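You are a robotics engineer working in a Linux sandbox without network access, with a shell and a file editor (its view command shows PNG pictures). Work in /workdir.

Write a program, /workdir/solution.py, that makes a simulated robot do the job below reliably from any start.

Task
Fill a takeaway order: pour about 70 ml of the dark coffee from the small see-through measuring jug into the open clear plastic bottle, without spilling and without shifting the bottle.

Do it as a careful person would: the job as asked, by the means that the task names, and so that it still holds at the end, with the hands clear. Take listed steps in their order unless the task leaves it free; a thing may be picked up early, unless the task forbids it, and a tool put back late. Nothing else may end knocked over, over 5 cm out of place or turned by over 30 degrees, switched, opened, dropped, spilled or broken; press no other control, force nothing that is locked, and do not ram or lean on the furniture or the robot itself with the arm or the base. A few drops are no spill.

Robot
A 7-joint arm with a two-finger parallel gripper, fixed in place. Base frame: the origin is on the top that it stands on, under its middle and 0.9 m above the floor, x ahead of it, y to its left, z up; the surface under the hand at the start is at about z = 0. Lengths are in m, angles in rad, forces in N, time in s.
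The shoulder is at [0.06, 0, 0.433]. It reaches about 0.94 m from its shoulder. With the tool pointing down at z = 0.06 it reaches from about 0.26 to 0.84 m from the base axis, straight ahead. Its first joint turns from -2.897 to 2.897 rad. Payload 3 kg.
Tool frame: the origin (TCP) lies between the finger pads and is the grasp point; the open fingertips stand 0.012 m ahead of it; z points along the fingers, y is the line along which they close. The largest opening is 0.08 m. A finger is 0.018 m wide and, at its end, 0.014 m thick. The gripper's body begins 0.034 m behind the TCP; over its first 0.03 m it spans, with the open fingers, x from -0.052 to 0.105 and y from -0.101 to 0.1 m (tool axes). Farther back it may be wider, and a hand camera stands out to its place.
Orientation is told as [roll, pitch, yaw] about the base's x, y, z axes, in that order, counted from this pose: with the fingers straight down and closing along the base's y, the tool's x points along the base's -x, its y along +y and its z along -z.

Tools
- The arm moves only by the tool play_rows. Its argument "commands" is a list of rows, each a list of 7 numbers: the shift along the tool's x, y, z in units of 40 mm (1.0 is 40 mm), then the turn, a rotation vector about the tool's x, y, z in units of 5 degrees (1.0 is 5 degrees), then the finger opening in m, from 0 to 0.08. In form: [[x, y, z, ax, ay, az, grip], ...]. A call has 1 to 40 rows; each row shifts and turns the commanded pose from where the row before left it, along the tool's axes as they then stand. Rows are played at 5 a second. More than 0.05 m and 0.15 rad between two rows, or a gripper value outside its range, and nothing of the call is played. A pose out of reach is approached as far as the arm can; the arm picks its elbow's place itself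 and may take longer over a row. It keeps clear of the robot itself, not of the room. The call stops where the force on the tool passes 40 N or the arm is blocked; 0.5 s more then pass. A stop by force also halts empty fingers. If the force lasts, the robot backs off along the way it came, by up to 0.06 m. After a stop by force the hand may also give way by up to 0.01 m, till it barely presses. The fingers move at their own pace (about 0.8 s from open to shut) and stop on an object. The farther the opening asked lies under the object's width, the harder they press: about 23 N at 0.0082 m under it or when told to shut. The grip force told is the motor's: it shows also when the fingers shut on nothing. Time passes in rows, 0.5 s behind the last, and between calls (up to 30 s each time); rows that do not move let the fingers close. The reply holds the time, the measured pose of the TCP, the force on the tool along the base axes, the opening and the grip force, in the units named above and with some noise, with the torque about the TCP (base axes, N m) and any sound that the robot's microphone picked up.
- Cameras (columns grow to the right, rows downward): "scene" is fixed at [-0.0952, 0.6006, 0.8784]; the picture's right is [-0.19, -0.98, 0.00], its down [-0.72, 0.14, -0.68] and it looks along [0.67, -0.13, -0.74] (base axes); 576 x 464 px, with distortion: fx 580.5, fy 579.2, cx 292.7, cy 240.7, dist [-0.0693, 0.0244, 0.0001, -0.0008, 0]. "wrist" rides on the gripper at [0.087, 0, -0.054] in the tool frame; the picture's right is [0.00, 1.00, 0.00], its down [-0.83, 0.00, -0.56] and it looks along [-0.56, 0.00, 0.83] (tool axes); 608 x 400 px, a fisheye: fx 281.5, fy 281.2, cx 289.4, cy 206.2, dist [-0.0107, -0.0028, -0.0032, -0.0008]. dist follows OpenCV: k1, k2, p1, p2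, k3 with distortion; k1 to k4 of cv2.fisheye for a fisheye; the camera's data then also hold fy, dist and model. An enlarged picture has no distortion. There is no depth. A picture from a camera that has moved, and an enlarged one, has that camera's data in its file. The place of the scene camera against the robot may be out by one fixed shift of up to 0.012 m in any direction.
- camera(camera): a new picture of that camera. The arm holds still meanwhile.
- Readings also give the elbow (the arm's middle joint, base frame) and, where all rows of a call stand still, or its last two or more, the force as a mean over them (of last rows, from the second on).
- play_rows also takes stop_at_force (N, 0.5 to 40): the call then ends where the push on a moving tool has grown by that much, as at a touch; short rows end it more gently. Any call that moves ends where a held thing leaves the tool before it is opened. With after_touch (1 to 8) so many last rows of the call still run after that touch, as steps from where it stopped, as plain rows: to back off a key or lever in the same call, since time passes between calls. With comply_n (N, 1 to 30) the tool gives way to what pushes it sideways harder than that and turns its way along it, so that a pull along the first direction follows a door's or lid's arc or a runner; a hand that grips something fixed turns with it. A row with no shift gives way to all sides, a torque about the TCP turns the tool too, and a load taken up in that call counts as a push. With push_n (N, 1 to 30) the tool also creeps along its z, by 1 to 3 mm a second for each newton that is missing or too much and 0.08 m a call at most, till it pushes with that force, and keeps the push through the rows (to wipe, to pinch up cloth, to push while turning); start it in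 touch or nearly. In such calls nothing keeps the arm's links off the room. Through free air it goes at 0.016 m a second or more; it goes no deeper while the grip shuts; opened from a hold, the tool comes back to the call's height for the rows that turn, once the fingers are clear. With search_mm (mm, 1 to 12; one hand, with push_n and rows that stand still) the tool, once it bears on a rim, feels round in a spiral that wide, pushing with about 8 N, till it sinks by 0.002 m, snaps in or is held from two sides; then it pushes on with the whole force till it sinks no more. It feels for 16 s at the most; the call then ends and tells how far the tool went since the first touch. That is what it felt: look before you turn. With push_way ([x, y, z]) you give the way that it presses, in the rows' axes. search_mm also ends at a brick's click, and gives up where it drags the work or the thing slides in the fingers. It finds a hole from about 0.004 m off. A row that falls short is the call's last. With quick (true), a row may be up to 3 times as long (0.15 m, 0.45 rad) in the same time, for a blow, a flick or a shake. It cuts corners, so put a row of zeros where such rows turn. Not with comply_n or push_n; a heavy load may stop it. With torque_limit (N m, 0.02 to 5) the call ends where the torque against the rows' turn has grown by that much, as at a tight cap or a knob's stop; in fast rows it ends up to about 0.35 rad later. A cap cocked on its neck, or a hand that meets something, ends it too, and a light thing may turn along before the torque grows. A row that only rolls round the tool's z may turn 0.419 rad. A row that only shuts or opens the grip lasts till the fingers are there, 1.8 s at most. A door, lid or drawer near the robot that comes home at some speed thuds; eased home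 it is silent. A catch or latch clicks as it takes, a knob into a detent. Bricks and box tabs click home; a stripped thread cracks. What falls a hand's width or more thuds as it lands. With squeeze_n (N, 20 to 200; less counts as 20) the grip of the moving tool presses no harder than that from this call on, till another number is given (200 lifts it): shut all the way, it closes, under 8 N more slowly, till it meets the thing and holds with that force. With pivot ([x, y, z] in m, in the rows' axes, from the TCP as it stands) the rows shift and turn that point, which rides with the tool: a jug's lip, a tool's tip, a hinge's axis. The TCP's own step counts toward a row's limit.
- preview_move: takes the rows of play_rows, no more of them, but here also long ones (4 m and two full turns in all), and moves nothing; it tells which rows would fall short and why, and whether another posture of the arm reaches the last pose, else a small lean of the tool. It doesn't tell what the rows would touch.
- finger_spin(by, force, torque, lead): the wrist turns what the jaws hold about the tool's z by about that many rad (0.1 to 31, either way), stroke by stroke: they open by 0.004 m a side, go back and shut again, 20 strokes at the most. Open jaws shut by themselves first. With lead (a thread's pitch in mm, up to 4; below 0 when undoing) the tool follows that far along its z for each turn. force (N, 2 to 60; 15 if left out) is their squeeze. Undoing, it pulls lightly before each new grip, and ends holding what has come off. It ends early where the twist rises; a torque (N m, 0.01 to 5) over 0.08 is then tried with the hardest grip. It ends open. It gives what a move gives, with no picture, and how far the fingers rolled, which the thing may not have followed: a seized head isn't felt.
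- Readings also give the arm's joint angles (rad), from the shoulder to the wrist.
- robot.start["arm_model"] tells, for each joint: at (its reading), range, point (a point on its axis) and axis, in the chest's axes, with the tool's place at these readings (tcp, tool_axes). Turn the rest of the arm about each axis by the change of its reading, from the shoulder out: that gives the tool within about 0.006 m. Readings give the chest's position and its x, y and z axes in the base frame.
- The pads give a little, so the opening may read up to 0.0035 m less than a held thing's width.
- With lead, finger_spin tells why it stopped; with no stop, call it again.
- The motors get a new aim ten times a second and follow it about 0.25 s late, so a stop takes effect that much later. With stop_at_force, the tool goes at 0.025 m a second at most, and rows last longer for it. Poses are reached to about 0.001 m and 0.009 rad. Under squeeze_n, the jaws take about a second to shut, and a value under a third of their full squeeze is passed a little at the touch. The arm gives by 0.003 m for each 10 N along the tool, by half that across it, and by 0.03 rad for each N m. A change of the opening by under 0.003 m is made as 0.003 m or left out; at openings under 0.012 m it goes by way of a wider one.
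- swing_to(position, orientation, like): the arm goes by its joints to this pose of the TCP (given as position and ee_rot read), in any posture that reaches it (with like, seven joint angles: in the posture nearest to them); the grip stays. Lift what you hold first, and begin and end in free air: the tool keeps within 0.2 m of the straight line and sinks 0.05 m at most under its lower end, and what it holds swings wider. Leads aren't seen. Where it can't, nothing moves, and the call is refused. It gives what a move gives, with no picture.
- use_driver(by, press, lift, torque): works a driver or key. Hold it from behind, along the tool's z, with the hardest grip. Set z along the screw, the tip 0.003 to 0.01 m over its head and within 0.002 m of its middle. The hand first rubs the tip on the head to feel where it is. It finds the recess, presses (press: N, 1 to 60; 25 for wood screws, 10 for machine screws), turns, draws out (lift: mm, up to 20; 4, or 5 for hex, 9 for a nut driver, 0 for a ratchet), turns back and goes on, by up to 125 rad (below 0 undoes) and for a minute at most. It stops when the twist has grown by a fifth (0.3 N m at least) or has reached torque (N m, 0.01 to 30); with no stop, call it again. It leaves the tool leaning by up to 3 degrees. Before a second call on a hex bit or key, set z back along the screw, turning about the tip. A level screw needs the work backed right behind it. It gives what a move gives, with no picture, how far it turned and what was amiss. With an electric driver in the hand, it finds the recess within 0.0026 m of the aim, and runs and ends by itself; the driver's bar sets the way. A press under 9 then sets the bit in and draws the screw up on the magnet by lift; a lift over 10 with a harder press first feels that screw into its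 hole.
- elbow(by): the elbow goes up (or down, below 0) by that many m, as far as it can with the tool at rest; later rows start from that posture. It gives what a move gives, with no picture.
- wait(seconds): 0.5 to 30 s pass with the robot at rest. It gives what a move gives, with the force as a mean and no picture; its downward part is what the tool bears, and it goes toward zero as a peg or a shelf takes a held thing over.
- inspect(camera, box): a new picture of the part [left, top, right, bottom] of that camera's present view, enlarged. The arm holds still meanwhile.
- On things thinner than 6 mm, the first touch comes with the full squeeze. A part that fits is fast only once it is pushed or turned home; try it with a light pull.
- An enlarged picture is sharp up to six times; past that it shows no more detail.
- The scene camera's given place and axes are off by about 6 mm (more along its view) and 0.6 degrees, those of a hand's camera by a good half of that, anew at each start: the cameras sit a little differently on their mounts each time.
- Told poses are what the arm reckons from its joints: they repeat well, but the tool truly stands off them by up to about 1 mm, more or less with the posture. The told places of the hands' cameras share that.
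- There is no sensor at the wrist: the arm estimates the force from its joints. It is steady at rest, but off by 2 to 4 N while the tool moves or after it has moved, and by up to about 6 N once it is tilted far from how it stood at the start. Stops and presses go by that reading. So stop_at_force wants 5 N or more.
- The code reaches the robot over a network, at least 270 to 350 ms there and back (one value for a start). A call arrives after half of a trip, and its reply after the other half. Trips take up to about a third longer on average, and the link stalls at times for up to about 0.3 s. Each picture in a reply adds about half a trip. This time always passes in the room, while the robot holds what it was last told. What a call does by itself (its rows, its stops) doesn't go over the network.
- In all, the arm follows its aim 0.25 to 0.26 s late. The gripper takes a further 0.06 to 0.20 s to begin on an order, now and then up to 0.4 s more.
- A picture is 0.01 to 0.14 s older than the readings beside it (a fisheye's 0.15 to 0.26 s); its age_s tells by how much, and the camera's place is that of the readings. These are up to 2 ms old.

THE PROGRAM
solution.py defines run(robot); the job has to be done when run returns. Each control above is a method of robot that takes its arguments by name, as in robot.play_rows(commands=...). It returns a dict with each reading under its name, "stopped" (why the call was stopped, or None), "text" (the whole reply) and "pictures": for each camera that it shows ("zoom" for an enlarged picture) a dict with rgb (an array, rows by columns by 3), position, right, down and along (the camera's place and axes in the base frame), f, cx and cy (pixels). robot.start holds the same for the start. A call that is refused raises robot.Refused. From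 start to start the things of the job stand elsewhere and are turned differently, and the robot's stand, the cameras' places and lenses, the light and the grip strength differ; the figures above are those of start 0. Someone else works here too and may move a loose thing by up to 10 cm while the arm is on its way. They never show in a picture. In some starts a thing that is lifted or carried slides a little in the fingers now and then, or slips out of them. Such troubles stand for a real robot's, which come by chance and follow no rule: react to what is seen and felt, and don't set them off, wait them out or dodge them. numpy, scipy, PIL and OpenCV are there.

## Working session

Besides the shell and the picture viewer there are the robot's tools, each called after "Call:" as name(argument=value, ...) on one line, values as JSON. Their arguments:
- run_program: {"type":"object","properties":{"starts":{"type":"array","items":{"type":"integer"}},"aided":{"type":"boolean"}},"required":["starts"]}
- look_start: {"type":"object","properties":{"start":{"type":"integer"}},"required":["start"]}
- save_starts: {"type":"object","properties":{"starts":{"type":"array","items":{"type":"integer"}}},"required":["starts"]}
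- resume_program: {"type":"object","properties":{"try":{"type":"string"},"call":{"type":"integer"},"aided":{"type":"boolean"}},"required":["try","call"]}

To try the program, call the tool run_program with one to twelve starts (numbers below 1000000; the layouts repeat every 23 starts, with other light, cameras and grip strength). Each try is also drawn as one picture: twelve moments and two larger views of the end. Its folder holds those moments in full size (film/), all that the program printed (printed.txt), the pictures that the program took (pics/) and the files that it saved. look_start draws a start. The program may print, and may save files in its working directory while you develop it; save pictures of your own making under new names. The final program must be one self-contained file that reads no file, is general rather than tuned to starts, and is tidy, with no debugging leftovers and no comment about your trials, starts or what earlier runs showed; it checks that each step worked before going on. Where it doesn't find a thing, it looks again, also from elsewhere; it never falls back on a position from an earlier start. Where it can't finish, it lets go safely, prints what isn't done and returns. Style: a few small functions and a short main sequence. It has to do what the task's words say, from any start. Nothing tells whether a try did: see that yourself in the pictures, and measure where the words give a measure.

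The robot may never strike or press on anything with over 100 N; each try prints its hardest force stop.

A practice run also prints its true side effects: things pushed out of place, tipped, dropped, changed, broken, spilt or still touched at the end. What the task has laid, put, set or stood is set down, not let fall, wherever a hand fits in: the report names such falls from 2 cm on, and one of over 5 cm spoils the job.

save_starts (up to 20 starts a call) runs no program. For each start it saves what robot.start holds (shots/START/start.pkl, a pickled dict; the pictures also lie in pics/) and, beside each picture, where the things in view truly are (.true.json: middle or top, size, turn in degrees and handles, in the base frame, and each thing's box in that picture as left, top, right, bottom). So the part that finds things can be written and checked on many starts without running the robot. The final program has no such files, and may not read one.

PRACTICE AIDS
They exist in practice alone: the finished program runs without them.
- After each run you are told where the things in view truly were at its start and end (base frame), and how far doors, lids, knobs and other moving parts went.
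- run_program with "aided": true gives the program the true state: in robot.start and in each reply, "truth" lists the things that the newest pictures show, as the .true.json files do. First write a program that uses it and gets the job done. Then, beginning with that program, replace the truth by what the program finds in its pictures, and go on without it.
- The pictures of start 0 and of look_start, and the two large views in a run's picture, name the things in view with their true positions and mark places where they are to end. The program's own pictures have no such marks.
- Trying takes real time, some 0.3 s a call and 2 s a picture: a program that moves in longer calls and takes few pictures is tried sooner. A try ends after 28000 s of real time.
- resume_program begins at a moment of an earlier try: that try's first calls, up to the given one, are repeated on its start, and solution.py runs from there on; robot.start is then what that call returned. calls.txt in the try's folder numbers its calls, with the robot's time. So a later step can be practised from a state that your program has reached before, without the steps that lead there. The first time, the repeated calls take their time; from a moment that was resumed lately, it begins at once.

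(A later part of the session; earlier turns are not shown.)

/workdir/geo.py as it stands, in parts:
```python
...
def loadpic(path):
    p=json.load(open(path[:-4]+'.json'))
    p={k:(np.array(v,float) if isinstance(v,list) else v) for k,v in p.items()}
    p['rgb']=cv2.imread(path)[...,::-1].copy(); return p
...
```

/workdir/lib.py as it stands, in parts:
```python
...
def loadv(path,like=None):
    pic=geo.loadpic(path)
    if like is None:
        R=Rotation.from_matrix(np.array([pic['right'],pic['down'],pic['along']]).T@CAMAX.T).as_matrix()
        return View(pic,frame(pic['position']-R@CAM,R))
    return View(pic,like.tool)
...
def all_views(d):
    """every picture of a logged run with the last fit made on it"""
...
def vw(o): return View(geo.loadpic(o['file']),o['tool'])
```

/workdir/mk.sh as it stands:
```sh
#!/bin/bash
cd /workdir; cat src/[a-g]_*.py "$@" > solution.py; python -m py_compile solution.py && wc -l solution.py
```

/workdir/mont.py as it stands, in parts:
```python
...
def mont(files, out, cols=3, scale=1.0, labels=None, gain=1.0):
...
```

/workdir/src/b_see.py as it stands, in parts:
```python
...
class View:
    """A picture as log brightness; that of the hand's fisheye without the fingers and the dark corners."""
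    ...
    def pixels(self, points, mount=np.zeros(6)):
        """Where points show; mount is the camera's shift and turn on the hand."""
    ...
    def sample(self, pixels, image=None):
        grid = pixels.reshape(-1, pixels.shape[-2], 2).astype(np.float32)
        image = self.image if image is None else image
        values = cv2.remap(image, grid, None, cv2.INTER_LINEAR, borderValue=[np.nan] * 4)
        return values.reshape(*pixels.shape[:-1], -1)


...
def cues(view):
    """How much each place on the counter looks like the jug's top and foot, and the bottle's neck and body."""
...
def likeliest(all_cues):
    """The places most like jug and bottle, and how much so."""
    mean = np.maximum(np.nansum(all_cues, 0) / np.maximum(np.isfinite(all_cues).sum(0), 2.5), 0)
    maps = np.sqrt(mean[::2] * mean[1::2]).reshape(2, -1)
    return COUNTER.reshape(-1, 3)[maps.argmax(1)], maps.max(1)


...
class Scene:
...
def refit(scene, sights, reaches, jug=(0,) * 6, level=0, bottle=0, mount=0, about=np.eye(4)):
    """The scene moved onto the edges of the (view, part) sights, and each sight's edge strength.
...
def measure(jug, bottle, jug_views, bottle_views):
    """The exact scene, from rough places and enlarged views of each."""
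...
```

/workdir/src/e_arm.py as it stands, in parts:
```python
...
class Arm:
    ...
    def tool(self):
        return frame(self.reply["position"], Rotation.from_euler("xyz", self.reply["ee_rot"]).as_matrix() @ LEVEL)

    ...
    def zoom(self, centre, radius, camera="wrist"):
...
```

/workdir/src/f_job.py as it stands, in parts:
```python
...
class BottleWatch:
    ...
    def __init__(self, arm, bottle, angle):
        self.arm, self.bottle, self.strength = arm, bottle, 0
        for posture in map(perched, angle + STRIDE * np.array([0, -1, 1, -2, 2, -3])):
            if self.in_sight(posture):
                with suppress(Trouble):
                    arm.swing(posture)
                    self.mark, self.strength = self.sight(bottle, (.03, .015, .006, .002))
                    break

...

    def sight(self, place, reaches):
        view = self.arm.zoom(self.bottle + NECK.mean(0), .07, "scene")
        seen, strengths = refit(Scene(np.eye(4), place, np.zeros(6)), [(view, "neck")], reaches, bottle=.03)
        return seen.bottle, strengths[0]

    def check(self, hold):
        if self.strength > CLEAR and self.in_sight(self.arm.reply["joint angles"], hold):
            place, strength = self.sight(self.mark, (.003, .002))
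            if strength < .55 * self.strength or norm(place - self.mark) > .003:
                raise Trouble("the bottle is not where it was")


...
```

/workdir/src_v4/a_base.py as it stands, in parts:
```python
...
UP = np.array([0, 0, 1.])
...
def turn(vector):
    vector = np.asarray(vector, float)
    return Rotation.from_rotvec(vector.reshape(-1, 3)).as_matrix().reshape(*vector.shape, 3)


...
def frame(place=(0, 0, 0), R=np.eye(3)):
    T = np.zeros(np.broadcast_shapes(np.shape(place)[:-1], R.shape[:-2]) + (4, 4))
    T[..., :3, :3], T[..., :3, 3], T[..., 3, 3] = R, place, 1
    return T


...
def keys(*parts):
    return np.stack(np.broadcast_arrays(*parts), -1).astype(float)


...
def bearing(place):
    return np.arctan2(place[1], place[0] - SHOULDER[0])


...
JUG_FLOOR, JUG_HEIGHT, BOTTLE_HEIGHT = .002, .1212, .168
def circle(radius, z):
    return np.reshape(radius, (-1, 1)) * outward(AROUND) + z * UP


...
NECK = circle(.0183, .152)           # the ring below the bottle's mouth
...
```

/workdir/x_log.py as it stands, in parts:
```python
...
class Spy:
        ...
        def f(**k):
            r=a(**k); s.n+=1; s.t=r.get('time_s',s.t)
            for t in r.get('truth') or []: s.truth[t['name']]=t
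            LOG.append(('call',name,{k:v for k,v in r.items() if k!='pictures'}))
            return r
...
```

View /workdir/viz/a.png

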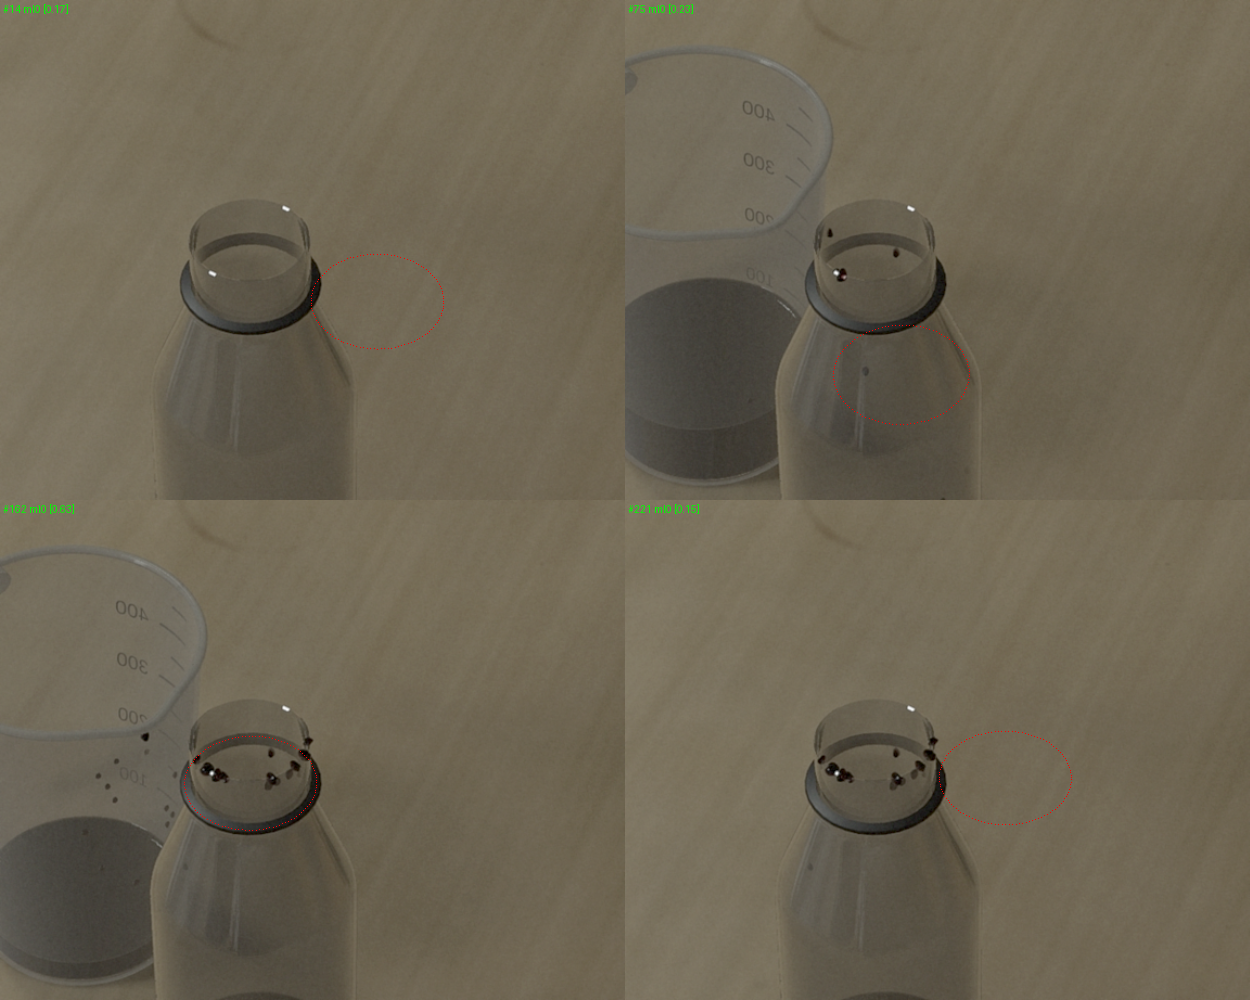

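```bash
cd /workdir && cat > t_nk.py <<'E'
from lib import *
G=.01*keys(*np.mgrid[-3:4,-3:4].reshape(2,-1),0)
for d in sorted(glob.glob('runs/03[2-9]*_start*')):
    if not os.path.exists(d+'/log.pkl'): continue
    V=all_views(d); out=[]
    for i,o in enumerate(V):
        if o.get('parts')==['neck'] and o['file'] and 'key' not in V[i-1] and len(out)<3:
            nxt=[p for p in V[i:] if len(p.get('parts',[]))==8]
            if not nxt: continue
            b=nxt[0]['scene'].bottle; v=vw(o); t=time.time()
            fits=[refit(Scene(np.eye(4),p,np.zeros(6)),[(v,'neck')],(.006,.002),bottle=.03) for p in b+G]
            qs=np.array([f[1][0] for f in fits]); sc=fits[qs.argmax()][0]
            far=[f[1][0] for f in fits if norm(f[0].bottle-sc.bottle)>.003]
            out.append('old %.2f new %.2f n%d second %.2f off %s %.1fs'%(o['q'][0],qs.max(),(qs>qs.max()-.03).sum(),max(far),((sc.bottle-b)[:2]*1000).round(),time.time()-t))
    print(d[5:],' | '.join(out),flush=True)
E
OMP_NUM_THREADS=1 timeout 550 python t_nk.py
```

```text
032_start217 old 0.71 new 0.71 n4 second 0.31 off [-15.  23.] 0.6s | old 0.71 new 0.71 n4 second 0.35 off [-15.  23.] 0.6s | old 0.72 new 0.72 n4 second 0.29 off [-15.  23.] 0.6s
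032_start226 old 0.69 new 0.69 n5 second 0.26 off [ 0. -8.] 0.6s | old 0.68 new 0.68 n5 second 0.27 off [ 0. -8.] 0.6s
032_start229 old 0.60 new 0.60 n3 second 0.23 off [ 0. -1.] 0.6s
035_start221 old 0.69 new 0.69 n6 second 0.26 off [  7. -11.] 0.6s | old 0.69 new 0.69 n6 second 0.28 off [  7. -11.] 0.6s
035_start227 old 0.69 new 0.69 n4 second 0.30 off [ 5. -5.] 0.6s | old 0.69 new 0.70 n4 second 0.30 off [ 5. -5.] 0.6s | old 0.69 new 0.69 n4 second 0.31 off [ 6. -5.] 0.6s
035_start229 old 0.60 new 0.60 n3 second 0.24 off [ 0. -1.] 0.6s | old 0.60 new 0.60 n3 second 0.24 off [ 0. -1.] 0.6s | old 0.58 new 0.58 n2 second 0.34 off [-0. -1.] 0.6s
036_start214 old 0.77 new 0.77 n4 second 0.33 off [ -3. -12.] 0.6s | old 0.77 new 0.77 n4 second 0.32 off [ -3. -12.] 0.6s | old 0.75 new 0.75 n4 second 0.35 off [ -2. -13.] 0.6s
036_start220 old 0.65 new 0.65 n5 second 0.28 off [-4. 11.] 0.6s | old 0.65 new 0.66 n6 second 0.29 off [-4. 12.] 0.6s
036_start225 old 0.68 new 0.68 n4 second 0.20 off [ -5. -11.] 0.6s | old 0.68 new 0.68 n4 second 0.22 off [ -5. -11.] 0.6s | old 0.71 new 0.71 n4 second 0.32 off [ -4. -11.] 0.6s
036_start230 old 0.66 new 0.66 n5 second 0.21 off [-4. -0.] 0.6s | old 0.66 new 0.66 n3 second 0.28 off [-4.  0.] 0.6s | old 0.68 new 0.68 n3 second 0.24 off [-4. -1.] 0.6s
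037_start230 old 0.66 new 0.66 n3 second 0.21 off [-4. -0.] 0.6s | old 0.66 new 0.66 n4 second 0.23 off [-4. -1.] 0.6s | old 0.66 new 0.66 n2 second 0.22 off [-4. -0.] 0.6s
038_start231 old 0.72 new 0.73 n5 second 0.33 off [13.  2.] 0.6s | old 0.72 new 0.73 n5 second 0.33 off [12.  2.] 0.6s | old 0.72 new 0.72 n5 second 0.28 off [13.  2.] 0.6s
038_start232 old 0.78 new 0.78 n5 second 0.31 off [-6. -4.] 0.6s | old 0.76 new 0.76 n5 second 0.27 off [-6. -4.] 0.6s
038_start235 old 0.57 new 0.57 n2 second 0.21 off [5. 7.] 0.6s | old 0.51 new 0.51 n3 second 0.24 off [5. 7.] 0.6s
039_start238 old 0.74 new 0.74 n4 second 0.37 off [-3.  2.] 0.6s | old 0.73 new 0.73 n4 second 0.29 off [-3.  2.] 0.6s
039_start239 old 0.62 new 0.62 n5 second 0.31 off [-6.  5.] 0.6s | old 0.61 new 0.61 n5 second 0.32 off [-6.  5.] 0.6s | old 0.62 new 0.61 n6 second 0.31 off [-6.  5.] 0.6s
039_start241 old 0.74 new 0.74 n4 second 0.31 off [ 2. -6.] 0.6s | old 0.73 new 0.73 n4 second 0.33 off [ 2. -6.] 0.6s
039_start242 old 0.75 new 0.75 n4 second 0.25 off [ 8. 14.] 0.6s | old 0.74 new 0.74 n4 second 0.27 off [ 8. 15.] 0.6s
039_start245 old 0.17 new 0.61 n4 second 0.31 off [ -1. -15.] 0.6s | old 0.23 new 0.59 n4 second 0.32 off [ -2. -15.] 0.6s | old 0.63 new 0.63 n4 second 0.28 off [ -2. -15.] 0.6s
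039_start251 old 0.73 new 0.73 n6 second 0.35 off [11.  7.] 0.6s | old 0.73 new 0.73 n5 second 0.36 off [12.  6.] 0.6s | old 0.74 new 0.74 n5 second 0.35 off [12.  6.] 0.6s
```

```bash
cd /workdir && python - <<'E'
def sub(p,*pairs):
    s=open(p).read()
    for a,b in pairs:
        assert s.count(a)==1,(p,a,s.count(a))
        s=s.replace(a,b)
    open(p,'w').write(s)
sub('src/f_job.py',
('''                    self.mark, self.strength = self.sight(bottle, (.03, .015, .006, .002))
''','''                    self.mark, self.strength = self.sight(bottle + .01 * keys(*np.mgrid[-3:4, -3:4].reshape(2, -1), 0))
'''),
('''    def sight(self, place, reaches):
        view = self.arm.zoom(self.bottle + NECK.mean(0), .07, "scene")
        seen, strengths = refit(Scene(np.eye(4), place, np.zeros(6)), [(view, "neck")], reaches, bottle=.03)
        return seen.bottle, strengths[0]
''','''    def sight(self, guesses):
        """Where this camera sees the bottle, near one of the guesses, and how clearly."""
        sights = [(self.arm.zoom(self.bottle + NECK.mean(0), .07, "scene"), "neck")]
        fits = [refit(Scene(np.eye(4), place, np.zeros(6)), sights, (.006, .002), bottle=.03) for place in guesses]
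        seen, (strength,) = max(fits, key=lambda fit: fit[1][0])
        return seen.bottle, strength
'''),
('''self.sight(self.mark, (.003, .002))''','''self.sight([self.mark])'''))
E
awk 'length>120 {print FILENAME":"FNR": "length": "$0}' src/*.py
cat > t_nk2.py <<'E'
from lib import *
G=.01*keys(*np.mgrid[-3:4,-3:4].reshape(2,-1),0)
for d in sorted(glob.glob('runs/03[5-9]*_start*')):
    V=all_views(d); out=[]; mark=None
    for i,o in enumerate(V):
        if o.get('parts')==['neck'] and o['file']:
            if 'key' not in V[i-1]: mark=o['scene'].bottle; s0=o['q'][0]; continue
            v=vw(o); r=[refit(Scene(np.eye(4),mark,np.zeros(6)),[(v,'neck')],(.006,.002),bottle=.03) for k in range(3)]
            out.append((min(x[1][0] for x in r)/s0,max(norm(x[0].bottle-mark) for x in r)*1000))
    if out: print(d[5:],len(out),'min ratio %.2f max mm %.1f'%(min(o[0] for o in out),max(o[1] for o in out)))
E
OMP_NUM_THREADS=1 python t_nk2.py
```

```text
035_start221 6 min ratio 1.00 max mm 0.0
035_start227 16 min ratio 0.76 max mm 0.1
035_start229 17 min ratio 0.75 max mm 0.1
036_start214 16 min ratio 0.96 max mm 0.0
036_start220 4 min ratio 0.92 max mm 0.1
036_start225 5 min ratio 0.93 max mm 0.0
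036_start230 45 min ratio 0.96 max mm 0.0
037_start230 10 min ratio 0.95 max mm 0.0
038_start231 15 min ratio 0.91 max mm 0.1
038_start232 6 min ratio 0.99 max mm 0.0
038_start235 5 min ratio 0.99 max mm 0.1
039_start238 6 min ratio 0.90 max mm 0.0
039_start239 9 min ratio 0.96 max mm 0.0
039_start241 6 min ratio 0.96 max mm 0.0
039_start242 5 min ratio 0.90 max mm 0.0
039_start245 5 min ratio 1.03 max mm 0.1
039_start251 10 min ratio 1.00 max mm 0.0
```

```bash
cd /workdir && ./mk.sh && cp -r src src_v5 && python -m pyflakes solution.py 2>&1 | head; grep -n "#" solution.py | grep -v "# -----" | cut -c1-150
```

```text
1017 solution.py
python3.13: No module named pyflakes
80:DOWN = np.diag([1., -1, -1, 1])      # turns a key's frame into that of a tool pointing down
81:LEVEL = np.diag([-1., 1, -1])        # the tool's axes when ee_rot reads zero
104:NECK = circle(.0183, .152)           # the ring below the bottle's mouth
105:PINCH = np.array([-.0675, 0, .099])  # just below the handle's upper bend
106:UPRIGHT = np.array([-.069, 0, .087]) # lower down, where a finger fits into the handle's loop
190:    jug: np.ndarray                  # pose
191:    bottle: np.ndarray               # place
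192:    mount: np.ndarray                # how the hand's camera sits off its told place
193:    level: float = 0                 # the coffee's surface over the jug's origin
213:# Each part's half width, how its colour differs from what is beside it, and how much any other change counts.
310:MAST = np.array([-.17, .16])         # the upright of the robot's own stand
385:# Spheres (x, y, z, radius) that cover the hand, in the tool's frame, and the jug, in its own;
386:# and those (back from the wrist, along the wrist's axis, radius) that cover the forearm.
396:HOVER = .015                         # height at which the hold is checked after lifting and before setting down
494:    margin: float            # the least room on the way
495:    origin: np.ndarray       # key of the jug
496:    grip: np.ndarray         # key of the tool in the jug's frame
498:    posture: np.ndarray      # joints at the start of the way in
499:    carry: np.ndarray        # keys of the lip, from just over the counter to the bottle or to the goal
500:    goal: np.ndarray         # key of the jug where it is to be stood; None for pouring
524:            trust = np.maximum(.03 - .5 * away, .005)       # the jug fits where it has stood
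562:        by_rim = (gene() > .4) & (goal is not None)         # only for moving the jug, where its handle is hard to reach
629:ROW = np.array([.028, .028, .028, .08, .05])     # a key's mean change in one row, at full pace
630:OPEN, AJAR = .08, .024                           # finger openings; the second fits inside the handle's loop
715:CLEAR, SHARP = .4, .54               # edge strengths: the least of a part that is there, and one beyond doubt
805:ORDER, NEAR_ENOUGH = 70, 6           # ml
806:UNSEEN_TILTED, UNSEEN_RUNNING = 5, 13        # ml that hug the wall below the coffee's outline
807:IN_HAND = .02, .01, .004, .001       # reaches of a fit to the held jug
836:    roll = .04 if plan.grip[3] else 0       # the jug's wall and the handle's upright slope
848:        if through_loop(plan.grip):         # a jug that has sunk in the fingers would stay hooked on
894:        else:                               # running coffee is not level, and says nothing about the jug's pose
```

Call:
run_program(starts=[1006,1007,1008,1009,1010,1011,1012,1013,1014,1015,1016,1017])

```text
start 1006: the program ran to its end; ended at 214 s after 125 calls; force stops 0; side effects: none; picture: runs/040_start1006/film.png
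truly, at the start (base frame, m): measuring jug middle [0.36, 0.411, 0.061], turned 48.0 degrees; takeaway bottle middle [0.311, 0.617, 0.084], turned 146.0 degrees; butter lump middle [0.547, 0.129, 0.31], turned -90.0 degrees; steel dish middle [0.552, 0.152, 0.3], turned -90.0 degrees; pastry brush middle [0.587, 0.193, 0.319], turned 12.0 degrees; waffle iron lid middle [0.361, 0.132, 0.227], turned to -0.0 degrees (shut 0.0, open 86.0); waffle iron middle [0.392, 0.132, 0.14], turned -90.0 degrees
truly, at the end (base frame, m): measuring jug middle [0.359, 0.412, 0.061], turned 49.0 degrees; takeaway bottle middle [0.311, 0.617, 0.084], turned 146.0 degrees; pastry brush middle [0.587, 0.193, 0.319], turned 12.0 degrees; waffle iron lid middle [0.361, 0.132, 0.227], turned to -0.0 degrees (shut 0.0, open 86.0); steel dish middle [0.552, 0.152, 0.3], turned -90.0 degrees; butter lump middle [0.547, 0.129, 0.31], turned -90.0 degrees
truly, parts that move: waffle iron lid turns from 0 (shut) to 86 (open) degrees: -0 at the start, -0 to -0 on the way, -0 at the end; waffle heat dial turns from 0 (shut) to 210 (open) degrees: 0 at the start, 0 to 0 on the way, 0 at the end
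Poured about 65 ml; the jug is back in its place.

start 1007: the program ran to its end; ended at 440 s after 240 calls; force stops 0; side effects: none; picture: runs/040_start1007/film.png
truly, at the start (base frame, m): measuring jug middle [0.324, 0.536, 0.061], turned 35.0 degrees; takeaway bottle middle [0.478, 0.492, 0.084], turned 49.0 degrees; waffle heat dial middle [0.182, 0.281, 0.064], turned to 0.0 degrees (shut 0.0, open 210.0); waffle iron lid middle [0.361, 0.182, 0.227], turned to -0.0 degrees (shut 0.0, open 86.0)
truly, at the end (base frame, m): measuring jug middle [0.328, 0.533, 0.061], turned 34.0 degrees; takeaway bottle middle [0.478, 0.492, 0.084], turned 49.0 degrees; waffle iron lid middle [0.361, 0.182, 0.227], turned to -0.0 degrees (shut 0.0, open 86.0); pastry brush middle [0.587, 0.243, 0.319], turned 12.0 degrees; steel dish middle [0.552, 0.202, 0.3], turned -90.0 degrees; butter lump middle [0.547, 0.179, 0.31], turned -90.0 degrees
truly, parts that move: waffle heat dial turns from 0 (shut) to 210 (open) degrees: 0 at the start, 0 to 0 on the way, 0 at the end; waffle iron lid turns from 0 (shut) to 86 (open) degrees: -0 at the start, -0 to -0 on the way, -0 at the end; blender speed dial turns from 0 (shut) to 120 (open) degrees: 0 at the start, 0 to 0 on the way, 0 at the end; frothing disc turns from 0 (shut) to 360 (open) degrees: 0 at the start, 0 to 0 on the way, 0 at the end; drive coupling turns from 0 (shut) to 360 (open) degrees: 0 at the start, 0 to 0 on the way, 0 at the end; blender hood turns from 0 (shut) to 98 (open) degrees: -0 at the start, -0 to -0 on the way, -0 at the end
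Poured about 67 ml; the jug is back in its place.

start 1008: the program ran to its end; ended at 214 s after 119 calls; force stops 0; side effects: none; picture: runs/040_start1008/film.png
truly, at the start (base frame, m): measuring jug middle [0.223, 0.565, 0.061], turned 18.0 degrees; takeaway bottle middle [0.527, 0.453, 0.084], turned 5.0 degrees; waffle heat dial middle [0.182, 0.231, 0.064], turned to 0.0 degrees (shut 0.0, open 210.0); waffle iron lid middle [0.361, 0.132, 0.227], turned to -0.0 degrees (shut 0.0, open 86.0)
truly, at the end (base frame, m): measuring jug middle [0.222, 0.565, 0.061], turned 20.0 degrees; takeaway bottle middle [0.527, 0.453, 0.084], turned 5.0 degrees
truly, parts that move: waffle heat dial turns from 0 (shut) to 210 (open) degrees: 0 at the start, 0 to 0 on the way, 0 at the end; waffle iron lid turns from 0 (shut) to 86 (open) degrees: -0 at the start, -0 to -0 on the way, -0 at the end; blender speed dial turns from 0 (shut) to 120 (open) degrees: 0 at the start, 0 to 0 on the way, 0 at the end; blender hood turns from 0 (shut) to 98 (open) degrees: -0 at the start, -0 to -0 on the way, -0 at the end; frothing disc turns from 0 (shut) to 360 (open) degrees: 0 at the start, 0 to 0 on the way, 0 at the end; drive coupling turns from 0 (shut) to 360 (open) degrees: 0 at the start, 0 to 0 on the way, 0 at the end
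Poured about 74 ml; the jug is back in its place.

start 1009: the program ran to its end; ended at 446 s after 236 calls; force stops 0; side effects: none; picture: runs/040_start1009/film.png
truly, at the start (base frame, m): measuring jug middle [0.174, 0.49, 0.061], turned -61.0 degrees; takeaway bottle middle [0.194, 0.802, 0.084], turned 21.0 degrees; waffle heat dial middle [0.182, 0.281, 0.064], turned to 0.0 degrees (shut 0.0, open 210.0); waffle iron lid middle [0.361, 0.182, 0.227], turned to -0.0 degrees (shut 0.0, open 86.0)
truly, at the end (base frame, m): measuring jug middle [0.174, 0.488, 0.061], turned -62.0 degrees; takeaway bottle middle [0.194, 0.802, 0.084], turned 21.0 degrees; waffle iron lid middle [0.361, 0.182, 0.227], turned to -0.0 degrees (shut 0.0, open 86.0)
truly, parts that move: waffle heat dial turns from 0 (shut) to 210 (open) degrees: 0 at the start, 0 to 0 on the way, 0 at the end; waffle iron lid turns from 0 (shut) to 86 (open) degrees: -0 at the start, -0 to -0 on the way, -0 at the end; blender hood turns from 0 (shut) to 98 (open) degrees: -0 at the start, -0 to -0 on the way, -0 at the end; blender speed dial turns from 0 (shut) to 120 (open) degrees: 0 at the start, 0 to 0 on the way, 0 at the end; pulse key slides from 0 (shut) to 2 (open) mm: -0 at the start, -0 to -0 on the way, -0 at the end
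Poured about 65 ml; the jug is back in its place.

start 1010: the program ran to its end; ended at 236 s after 145 calls; force stops 0; side effects: none; picture: runs/040_start1010/film.png
truly, at the start (base frame, m): measuring jug middle [0.195, 0.492, 0.061], turned -140.0 degrees; takeaway bottle middle [0.195, 0.663, 0.084], turned 0.0 degrees
truly, at the end (base frame, m): measuring jug middle [0.197, 0.495, 0.061], turned -139.0 degrees; takeaway bottle middle [0.195, 0.663, 0.084], turned 0.0 degrees; waffle iron lid middle [0.361, 0.182, 0.227], turned to -0.0 degrees (shut 0.0, open 86.0)
truly, parts that move: waffle iron lid turns from 0 (shut) to 86 (open) degrees: -0 at the start, -0 to -0 on the way, -0 at the end; waffle heat dial turns from 0 (shut) to 210 (open) degrees: 0 at the start, 0 to 0 on the way, 0 at the end; blender speed dial turns from 0 (shut) to 120 (open) degrees: 0 at the start, 0 to 0 on the way, 0 at the end
Looking again, since jug and bottle are not both to be found.
Looking again, since jug and bottle are not both to be found.
Poured about 67 ml; the jug is back in its place.

start 1011: the program ran to its end; ended at 554 s after 290 calls; force stops 0; side effects: none; picture: runs/040_start1011/film.png
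truly, at the start (base frame, m): measuring jug middle [0.201, 0.541, 0.061], turned 36.0 degrees; takeaway bottle middle [0.594, 0.58, 0.084], turned 95.0 degrees
truly, at the end (base frame, m): measuring jug middle [0.201, 0.542, 0.061], turned 36.0 degrees; takeaway bottle middle [0.594, 0.58, 0.084], turned 95.0 degrees
truly, parts that move: waffle iron lid turns from 0 (shut) to 86 (open) degrees: -0 at the start, -0 to -0 on the way, -0 at the end; blender hood turns from 0 (shut) to 98 (open) degrees: -0 at the start, -0 to -0 on the way, -0 at the end; blender speed dial turns from 0 (shut) to 120 (open) degrees: 0 at the start, 0 to 0 on the way, 0 at the end; frothing disc turns from 0 (shut) to 360 (open) degrees: 0 at the start, 0 to 0 on the way, 0 at the end; waffle heat dial turns from 0 (shut) to 210 (open) degrees: 0 at the start, 0 to 0 on the way, 0 at the end; drive coupling turns from 0 (shut) to 360 (open) degrees: 0 at the start, 0 to 0 on the way, 0 at the end
Looking again, since the jug has slipped in the fingers.
Poured about 70 ml; the jug is back in its place.

start 1012: the program ran to its end; ended at 728 s after 397 calls; force stops 0; side effects: none; picture: runs/040_start1012/film.png
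truly, at the start (base frame, m): measuring jug middle [0.397, 0.777, 0.061], turned 177.0 degrees; takeaway bottle middle [0.515, 0.65, 0.084], turned -141.0 degrees; waffle iron lid middle [0.361, 0.232, 0.227], turned to -0.0 degrees (shut 0.0, open 86.0); butter lump middle [0.547, 0.229, 0.31], turned -90.0 degrees; steel dish middle [0.552, 0.252, 0.3], turned -90.0 degrees; pastry brush middle [0.587, 0.293, 0.319], turned 12.0 degrees; waffle iron middle [0.392, 0.232, 0.14], turned -90.0 degrees; waffle heat dial middle [0.182, 0.331, 0.064], turned to 0.0 degrees (shut 0.0, open 210.0)
truly, at the end (base frame, m): measuring jug middle [0.397, 0.778, 0.061], turned 177.0 degrees; takeaway bottle middle [0.515, 0.65, 0.084], turned -141.0 degrees; waffle iron lid middle [0.361, 0.232, 0.227], turned to -0.0 degrees (shut 0.0, open 86.0); pastry brush middle [0.587, 0.293, 0.319], turned 12.0 degrees; steel dish middle [0.552, 0.252, 0.3], turned -90.0 degrees; butter lump middle [0.547, 0.229, 0.31], turned -90.0 degrees
truly, parts that move: waffle iron lid turns from 0 (shut) to 86 (open) degrees: -0 at the start, -0 to -0 on the way, -0 at the end; waffle heat dial turns from 0 (shut) to 210 (open) degrees: 0 at the start, 0 to 0 on the way, 0 at the end; blender speed dial turns from 0 (shut) to 120 (open) degrees: 0 at the start, 0 to 0 on the way, 0 at the end; blender hood turns from 0 (shut) to 98 (open) degrees: -0 at the start, -0 to -0 on the way, -0 at the end; frothing disc turns from 0 (shut) to 360 (open) degrees: 0 at the start, 0 to 0 on the way, 0 at the end; drive coupling turns from 0 (shut) to 360 (open) degrees: 0 at the start, 0 to 0 on the way, 0 at the end; pulse key slides from 0 (shut) to 2 (open) mm: -0 at the start, -0 to -0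 on the way, -0 at the end
Looking again, since the jug has slipped in the fingers.
Looking again, since the jug has slipped in the fingers.
Looking again, since the jug has slipped in the fingers.
Poured about 66 ml; the jug is back in its place.

start 1013: the program ran to its end; ended at 521 s after 289 calls; force stops 0; side effects: none; picture: runs/040_start1013/film.png
truly, at the start (base frame, m): measuring jug middle [0.366, 0.607, 0.061], turned 106.0 degrees; takeaway bottle middle [0.288, 0.738, 0.084], turned -118.0 degrees; butter lump middle [0.547, 0.229, 0.31], turned -90.0 degrees; steel dish middle [0.552, 0.252, 0.3], turned -90.0 degrees; waffle iron lid middle [0.361, 0.232, 0.227], turned to -0.0 degrees (shut 0.0, open 86.0); pastry brush middle [0.587, 0.293, 0.319], turned 12.0 degrees; waffle iron middle [0.392, 0.232, 0.14], turned -90.0 degrees; waffle heat dial middle [0.182, 0.331, 0.064], turned to 0.0 degrees (shut 0.0, open 210.0)
truly, at the end (base frame, m): measuring jug middle [0.366, 0.609, 0.061], turned 106.0 degrees; takeaway bottle middle [0.288, 0.738, 0.084], turned -118.0 degrees; waffle iron lid middle [0.361, 0.232, 0.227], turned to -0.0 degrees (shut 0.0, open 86.0); pastry brush middle [0.587, 0.293, 0.319], turned 12.0 degrees; butter lump middle [0.547, 0.229, 0.31], turned -90.0 degrees; steel dish middle [0.552, 0.252, 0.3], turned -90.0 degrees
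truly, parts that move: waffle iron lid turns from 0 (shut) to 86 (open) degrees: -0 at the start, -0 to -0 on the way, -0 at the end; waffle heat dial turns from 0 (shut) to 210 (open) degrees: 0 at the start, 0 to 0 on the way, 0 at the end; blender speed dial turns from 0 (shut) to 120 (open) degrees: 0 at the start, 0 to 0 on the way, 0 at the end; blender hood turns from 0 (shut) to 98 (open) degrees: -0 at the start, -0 to -0 on the way, -0 at the end; frothing disc turns from 0 (shut) to 360 (open) degrees: 0 at the start, 0 to 0 on the way, 0 at the end; pulse key slides from 0 (shut) to 2 (open) mm: -0 at the start, -0 to -0 on the way, -0 at the end; drive coupling turns from 0 (shut) to 360 (open) degrees: 0 at the start, 0 to 0 on the way, 0 at the end
Looking again, since a move was stopped: stopped in row 11: the held thing left the tool; the commanded pose is now the measured one.
Poured about 69 ml; the jug is back in its place.

start 1014: the program ran to its end; ended at 194 s after 112 calls; force stops 0; side effects: none; picture: runs/040_start1014/film.png
truly, at the start (base frame, m): measuring jug middle [0.295, 0.52, 0.061], turned 3.0 degrees; takeaway bottle middle [0.226, 0.766, 0.084], turned -88.0 degrees; waffle iron lid middle [0.361, 0.182, 0.227], turned to -0.0 degrees (shut 0.0, open 86.0); waffle heat dial middle [0.182, 0.281, 0.064], turned to 0.0 degrees (shut 0.0, open 210.0)
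truly, at the end (base frame, m): measuring jug middle [0.296, 0.519, 0.061], turned 5.0 degrees; takeaway bottle middle [0.226, 0.766, 0.084], turned -88.0 degrees; waffle iron lid middle [0.361, 0.182, 0.227], turned to -0.0 degrees (shut 0.0, open 86.0); pastry brush middle [0.587, 0.243, 0.319], turned 12.0 degrees; steel dish middle [0.552, 0.202, 0.3], turned -90.0 degrees; butter lump middle [0.547, 0.179, 0.31], turned -90.0 degrees
truly, parts that move: waffle iron lid turns from 0 (shut) to 86 (open) degrees: -0 at the start, -0 to -0 on the way, -0 at the end; waffle heat dial turns from 0 (shut) to 210 (open) degrees: 0 at the start, 0 to 0 on the way, 0 at the end; blender hood turns from 0 (shut) to 98 (open) degrees: -0 at the start, -0 to -0 on the way, -0 at the end; blender speed dial turns from 0 (shut) to 120 (open) degrees: 0 at the start, 0 to 0 on the way, 0 at the end; drive coupling turns from 0 (shut) to 360 (open) degrees: 0 at the start, 0 to 0 on the way, 0 at the end; frothing disc turns from 0 (shut) to 360 (open) degrees: 0 at the start, 0 to 0 on the way, 0 at the end; pulse key slides from 0 (shut) to 2 (open) mm: -0 at the start, -0 to -0 on the way, -0 at the end
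Poured about 68 ml; the jug is back in its place.

start 1015: the program ran to its end; ended at 424 s after 239 calls; force stops 0; side effects: none; picture: runs/040_start1015/film.png
truly, at the start (base frame, m): measuring jug middle [0.469, 0.433, 0.061], turned -128.0 degrees; takeaway bottle middle [0.216, 0.604, 0.084], turned 180.0 degrees; waffle iron lid middle [0.361, 0.132, 0.227], turned to -0.0 degrees (shut 0.0, open 86.0); pastry brush middle [0.587, 0.193, 0.319], turned 12.0 degrees; butter lump middle [0.547, 0.129, 0.31], turned -90.0 degrees; steel dish middle [0.552, 0.152, 0.3], turned -90.0 degrees; waffle heat dial middle [0.182, 0.231, 0.064], turned to 0.0 degrees (shut 0.0, open 210.0); waffle iron middle [0.392, 0.132, 0.14], turned -90.0 degrees
truly, at the end (base frame, m): measuring jug middle [0.469, 0.431, 0.061], turned -127.0 degrees; takeaway bottle middle [0.216, 0.604, 0.084], turned 180.0 degrees; pastry brush middle [0.587, 0.193, 0.319], turned 12.0 degrees; steel dish middle [0.552, 0.152, 0.3], turned -90.0 degrees; butter lump middle [0.547, 0.129, 0.31], turned -90.0 degrees; waffle iron lid middle [0.361, 0.132, 0.227], turned to -0.0 degrees (shut 0.0, open 86.0)
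truly, parts that move: waffle iron lid turns from 0 (shut) to 86 (open) degrees: -0 at the start, -0 to -0 on the way, -0 at the end; waffle heat dial turns from 0 (shut) to 210 (open) degrees: 0 at the start, 0 to 0 on the way, 0 at the end; blender hood turns from 0 (shut) to 98 (open) degrees: -0 at the start, -0 to -0 on the way, -0 at the end
Poured about 73 ml; the jug is back in its place.

start 1016: the program ran to its end; ended at 396 s after 224 calls; force stops 0; side effects: none; picture: runs/040_start1016/film.png
truly, at the start (base frame, m): measuring jug middle [0.189, 0.581, 0.061], turned 133.0 degrees; takeaway bottle middle [0.443, 0.538, 0.084], turned 73.0 degrees; waffle heat dial middle [0.182, 0.281, 0.064], turned to 0.0 degrees (shut 0.0, open 210.0)
truly, at the end (base frame, m): measuring jug middle [0.188, 0.58, 0.061], turned 134.0 degrees; takeaway bottle middle [0.443, 0.538, 0.084], turned 73.0 degrees; waffle iron lid middle [0.361, 0.182, 0.227], turned to -0.0 degrees (shut 0.0, open 86.0)
truly, parts that move: waffle heat dial turns from 0 (shut) to 210 (open) degrees: 0 at the start, 0 to 0 on the way, 0 at the end; waffle iron lid turns from 0 (shut) to 86 (open) degrees: -0 at the start, -0 to -0 on the way, -0 at the end; blender speed dial turns from 0 (shut) to 120 (open) degrees: 0 at the start, 0 to 0 on the way, 0 at the end; frothing disc turns from 0 (shut) to 360 (open) degrees: 0 at the start, 0 to 0 on the way, 0 at the end; drive coupling turns from 0 (shut) to 360 (open) degrees: 0 at the start, 0 to 0 on the way, 0 at the end; blender hood turns from 0 (shut) to 98 (open) degrees: -0 at the start, -0 to -0 on the way, -0 at the end
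Looking again, since the jug has slipped in the fingers.
Looking again, since the jug has slipped in the fingers.
Poured about 66 ml; the jug is back in its place.

start 1017: the program ran to its end; ended at 305 s after 162 calls; force stops 0; side effects: none; picture: runs/040_start1017/film.png
truly, at the start (base frame, m): measuring jug middle [0.472, 0.464, 0.061], turned 70.0 degrees; takeaway bottle middle [0.186, 0.7, 0.084], turned 22.0 degrees; waffle heat dial middle [0.182, 0.281, 0.064], turned to 0.0 degrees (shut 0.0, open 210.0)
truly, at the end (base frame, m): measuring jug middle [0.473, 0.467, 0.061], turned 72.0 degrees; takeaway bottle middle [0.186, 0.7, 0.084], turned 22.0 degrees; pastry brush middle [0.587, 0.243, 0.319], turned 12.0 degrees; butter lump middle [0.547, 0.179, 0.31], turned -90.0 degrees; steel dish middle [0.552, 0.202, 0.3], turned -90.0 degrees; waffle iron lid middle [0.361, 0.182, 0.227], turned to -0.0 degrees (shut 0.0, open 86.0); waffle iron middle [0.392, 0.182, 0.14], turned -90.0 degrees
truly, parts that move: waffle heat dial turns from 0 (shut) to 210 (open) degrees: 0 at the start, 0 to 0 on the way, 0 at the end; waffle iron lid turns from 0 (shut) to 86 (open) degrees: -0 at the start, -0 to -0 on the way, -0 at the end
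Looking again, since the jug has slipped in the fingers.
Poured about 72 ml; the jug is back in its place.
```

```bash
cd /workdir && ls runs/040_start1010 runs/040_start1010/pics | head -70; head -50 runs/040_start1010/calls.txt | cut -c1-200
```

```text
runs/040_start1010:
calls.txt
film
film.png
pics
printed.txt
solution.py

runs/040_start1010/pics:
000_scene.json
000_scene.png
000_wrist.json
000_wrist.png
007_wrist.json
007_wrist.png
011_wrist.json
011_wrist.png
014_wrist.json
014_wrist.png
020_wrist.json
020_wrist.png
022_wrist.json
022_wrist.png
025_wrist.json
025_wrist.png
027_wrist.json
027_wrist.png
030_wrist.json
030_wrist.png
032_wrist.json
032_wrist.png
035_wrist.json
035_wrist.png
037_wrist.json
037_wrist.png
040_wrist.json
040_wrist.png
042_wrist.json
042_wrist.png
045_wrist.json
045_wrist.png
047_zoom.json
047_zoom.png
050_zoom.json
050_zoom.png
051_zoom.json
051_zoom.png
054_wrist.json
054_wrist.png
055_zoom.json
055_zoom.png
057_wrist.json
057_wrist.png
058_zoom.json
058_zoom.png
069_wrist.json
069_wrist.png
071_wrist.json
071_wrist.png
075_wrist.json
075_wrist.png
077_wrist.json
077_wrist.png
078_zoom.json
078_zoom.png
081_wrist.json
081_wrist.png
082_zoom.json
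082_zoom.png
085_wrist.json
1 5.5 s swing_to
2 5.8 s camera
3 8.5 s swing_to
4 8.8 s camera
5 11.0 s swing_to
6 11.4 s camera
7 21.0 s swing_to
8 21.3 s camera
9 24.1 s swing_to
10 24.4 s camera
11 29.6 s swing_to
12 29.9 s camera
13 32.2 s swing_to
14 32.6 s camera
15 37.1 s swing_to
16 37.4 s camera
17 40.3 s swing_to
18 40.6 s camera
19 43.0 s swing_to
20 43.4 s camera
21 45.7 s swing_to
22 46.0 s camera
23 48.1 s swing_to
24 48.4 s camera
25 50.7 s swing_to
26 51.0 s camera
27 53.9 s swing_to
28 54.2 s camera
29 57.5 s swing_to
30 57.8 s inspect
31 60.5 s swing_to
32 60.9 s inspect
33 61.3 s inspect
34 66.7 s swing_to
35 67.0 s camera
36 67.6 s inspect
37 69.3 s swing_to
38 69.6 s camera
39 70.1 s inspect
40 75.5 s swing_to
41 88.0 s play_rows
42 89.7 s swing_to
43 91.4 s swing_to
44 93.0 s swing_to
45 93.4 s preview_move
46 95.4 s play_rows
47 95.7 s camera
48 97.8 s play_rows
49 98.2 s camera
50 100.3 s play_rows
```

```bash
cd /workdir && cat > v_fin.py <<'E'
"""independent check of finished runs, from their pictures only"""
from lib import *
def surveys(d):
    files=sorted(f for f in glob.glob(d+'/pics/*.png') if '000_' not in f); seq=[]; last=None
    for f in files:
        pic=geo.loadpic(f)
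        if 'wrist' in f.split('/')[-1]: last=loadv(f); seq.append(('w',last))
        elif 'zoom' in f and pic['position'][2]<.8: 
            seq.append(('z',f))
    out=[]
    for i in range(len(seq)-5):
        if ''.join(s[0] for s in seq[i:i+6])=='zzwzwz':
            wide=[]; k=i-1
            while k>=0 and seq[k][0]=='w' and abs(seq[k][1].tool[2,3]-seq[i-1][1].tool[2,3])<.01: wide.append(seq[k][1]); k-=1
            out.append((wide,seq[i][1],seq[i+1][1],loadv(seq[i+3][1],seq[i+2][1]),loadv(seq[i+5][1],seq[i+4][1])))
    return out
def measured(s):
    wide,a,b,c,e=s
    pa=geo.loadpic(a); w=wide[0]
    def tool_for(f):
        p=np.array(geo.loadpic(f)['position']); q=w.place
        ang=bearing(p)-bearing(q); R=turn(ang*UP)
        return View(geo.loadpic(f),frame(p-R@w.tool[:3,:3]@CAM,R@w.tool[:3,:3]))
    a,b=tool_for(a),tool_for(b)
    places,_=likeliest([cues(v) for v in wide])
    sc,q=measure(*places,[a,c],[b,e]); return sc,q,b,e
def disc(v,sc,zs,rs,a):
    """edge strength (dark inside) of level circles"""
    out=np.zeros((len(zs),len(rs)))
    for i,z in enumerate(zs):
        for j,r in enumerate(rs):
            f=lambda r: v.sample(v.pixels(sc.bottle+keys(r*np.cos(a),r*np.sin(a),z),sc.mount)).mean(-1)
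            out[i,j]=np.nanmean(np.clip(f(r+.0007)-f(r-.0007),-.1,.1))
    return out
if __name__=='__main__':
    ims=[];lab=[]
    for d in sys.argv[1:]:
        S=surveys(d); s0,_,_,_=measured(S[0]); sc,q,b,e=measured(S[-1])
        a=np.arctan2(*(b.place-sc.bottle)[1::-1]); zs=np.arange(.015,.05,.00025); rs=np.array([.0289])
        far=disc(b,sc,zs,rs,a+np.pi+np.linspace(-1,1,40))[:,0]; z=zs[far.argmax()]
        print(d[5:],'jug %.0f -> %.0f = %.0f ml;  bottle level %.1f mm = %.0f ml (edge %.3f)'%(s0.ml,sc.ml,s0.ml-sc.ml,z*1000,(z-.004)*2620,far.max()),flush=True)
        top=sc.bottle+BOTTLE_HEIGHT*UP
        for v,half in ((b,.11),(e,.08)):
            im=(255*(v.picture['rgb']/255.)**.55).astype(np.uint8).copy()
            if half>.1:
                for u in v.pixels(sc.bottle+circle(.0289,.004+70/2620)[::3],sc.mount): cv2.circle(im,tuple(map(int,u.round())),0,(0,255,0),-1)
            c=v.pixels(sc.bottle+(.08 if half>.1 else .12)*UP,sc.mount); r=int(v.picture['f']*half/norm(v.place-top))
            ims.append(cv2.resize(cv2.getRectSubPix(im,(2*r,2*r),tuple(map(float,c))),(480,480),interpolation=cv2.INTER_AREA)); lab.append('%s %.0f->%.0f'%(d[5:],s0.ml,sc.ml))
    mont(ims,'viz/a.png',4 if len(ims)<=12 else 6,scale=1 if len(ims)<=8 else .8 if len(ims)<=12 else .68,labels=lab)
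E
OMP_NUM_THREADS=1 timeout 570 python v_fin.py runs/040_start*
```

```text
Traceback (most recent call last):
  File "/workdir/v_fin.py", line 38, in <module>
    S=surveys(d); s0,_,_,_=measured(S[0]); sc,q,b,e=measured(S[-1])
                           ~~~~~~~~^^^^^^
  File "/workdir/v_fin.py", line 19, in measured
    pa=geo.loadpic(a); w=wide[0]
                         ~~~~^^^
IndexError: list index out of range
```

```bash
cd /workdir && python - <<'E'
s=open('v_fin.py').read()
s=s.replace("elif 'zoom' in f and pic['position'][2]<.8: ","elif 'zoom' in f and norm(np.array(pic['position'])-geo.loadpic(d+'/pics/000_scene.png')['position'])>.02:")
s=s.replace("""            out.append((wide,""","""            if wide: out.append((wide,""")
open('v_fin.py','w').write(s)
E
OMP_NUM_THREADS=1 timeout 570 python v_fin.py runs/040_start*
```

```text
040_start1006 jug 94 -> 29 = 65 ml;  bottle level 31.3 mm = 71 ml (edge 0.091)
040_start1007 jug 101 -> 32 = 70 ml;  bottle level 32.3 mm = 74 ml (edge 0.093)
040_start1008 jug 97 -> 24 = 74 ml;  bottle level 33.8 mm = 78 ml (edge 0.085)
040_start1009 jug 97 -> 31 = 66 ml;  bottle level 31.0 mm = 71 ml (edge 0.096)
040_start1010 jug 103 -> 37 = 66 ml;  bottle level 31.3 mm = 71 ml (edge 0.097)
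040_start1011 jug 94 -> 23 = 71 ml;  bottle level 32.5 mm = 75 ml (edge 0.097)
040_start1012 jug 117 -> 51 = 66 ml;  bottle level 30.3 mm = 69 ml (edge 0.096)
040_start1013 jug 116 -> 47 = 69 ml;  bottle level 31.3 mm = 71 ml (edge 0.097)
040_start1014 jug 103 -> 35 = 68 ml;  bottle level 32.0 mm = 73 ml (edge 0.099)
040_start1015 jug 91 -> 19 = 73 ml;  bottle level 32.8 mm = 75 ml (edge 0.095)
040_start1016 jug 101 -> 36 = 65 ml;  bottle level 30.8 mm = 70 ml (edge 0.091)
040_start1017 jug 112 -> 41 = 72 ml;  bottle level 33.3 mm = 77 ml (edge 0.100)
```

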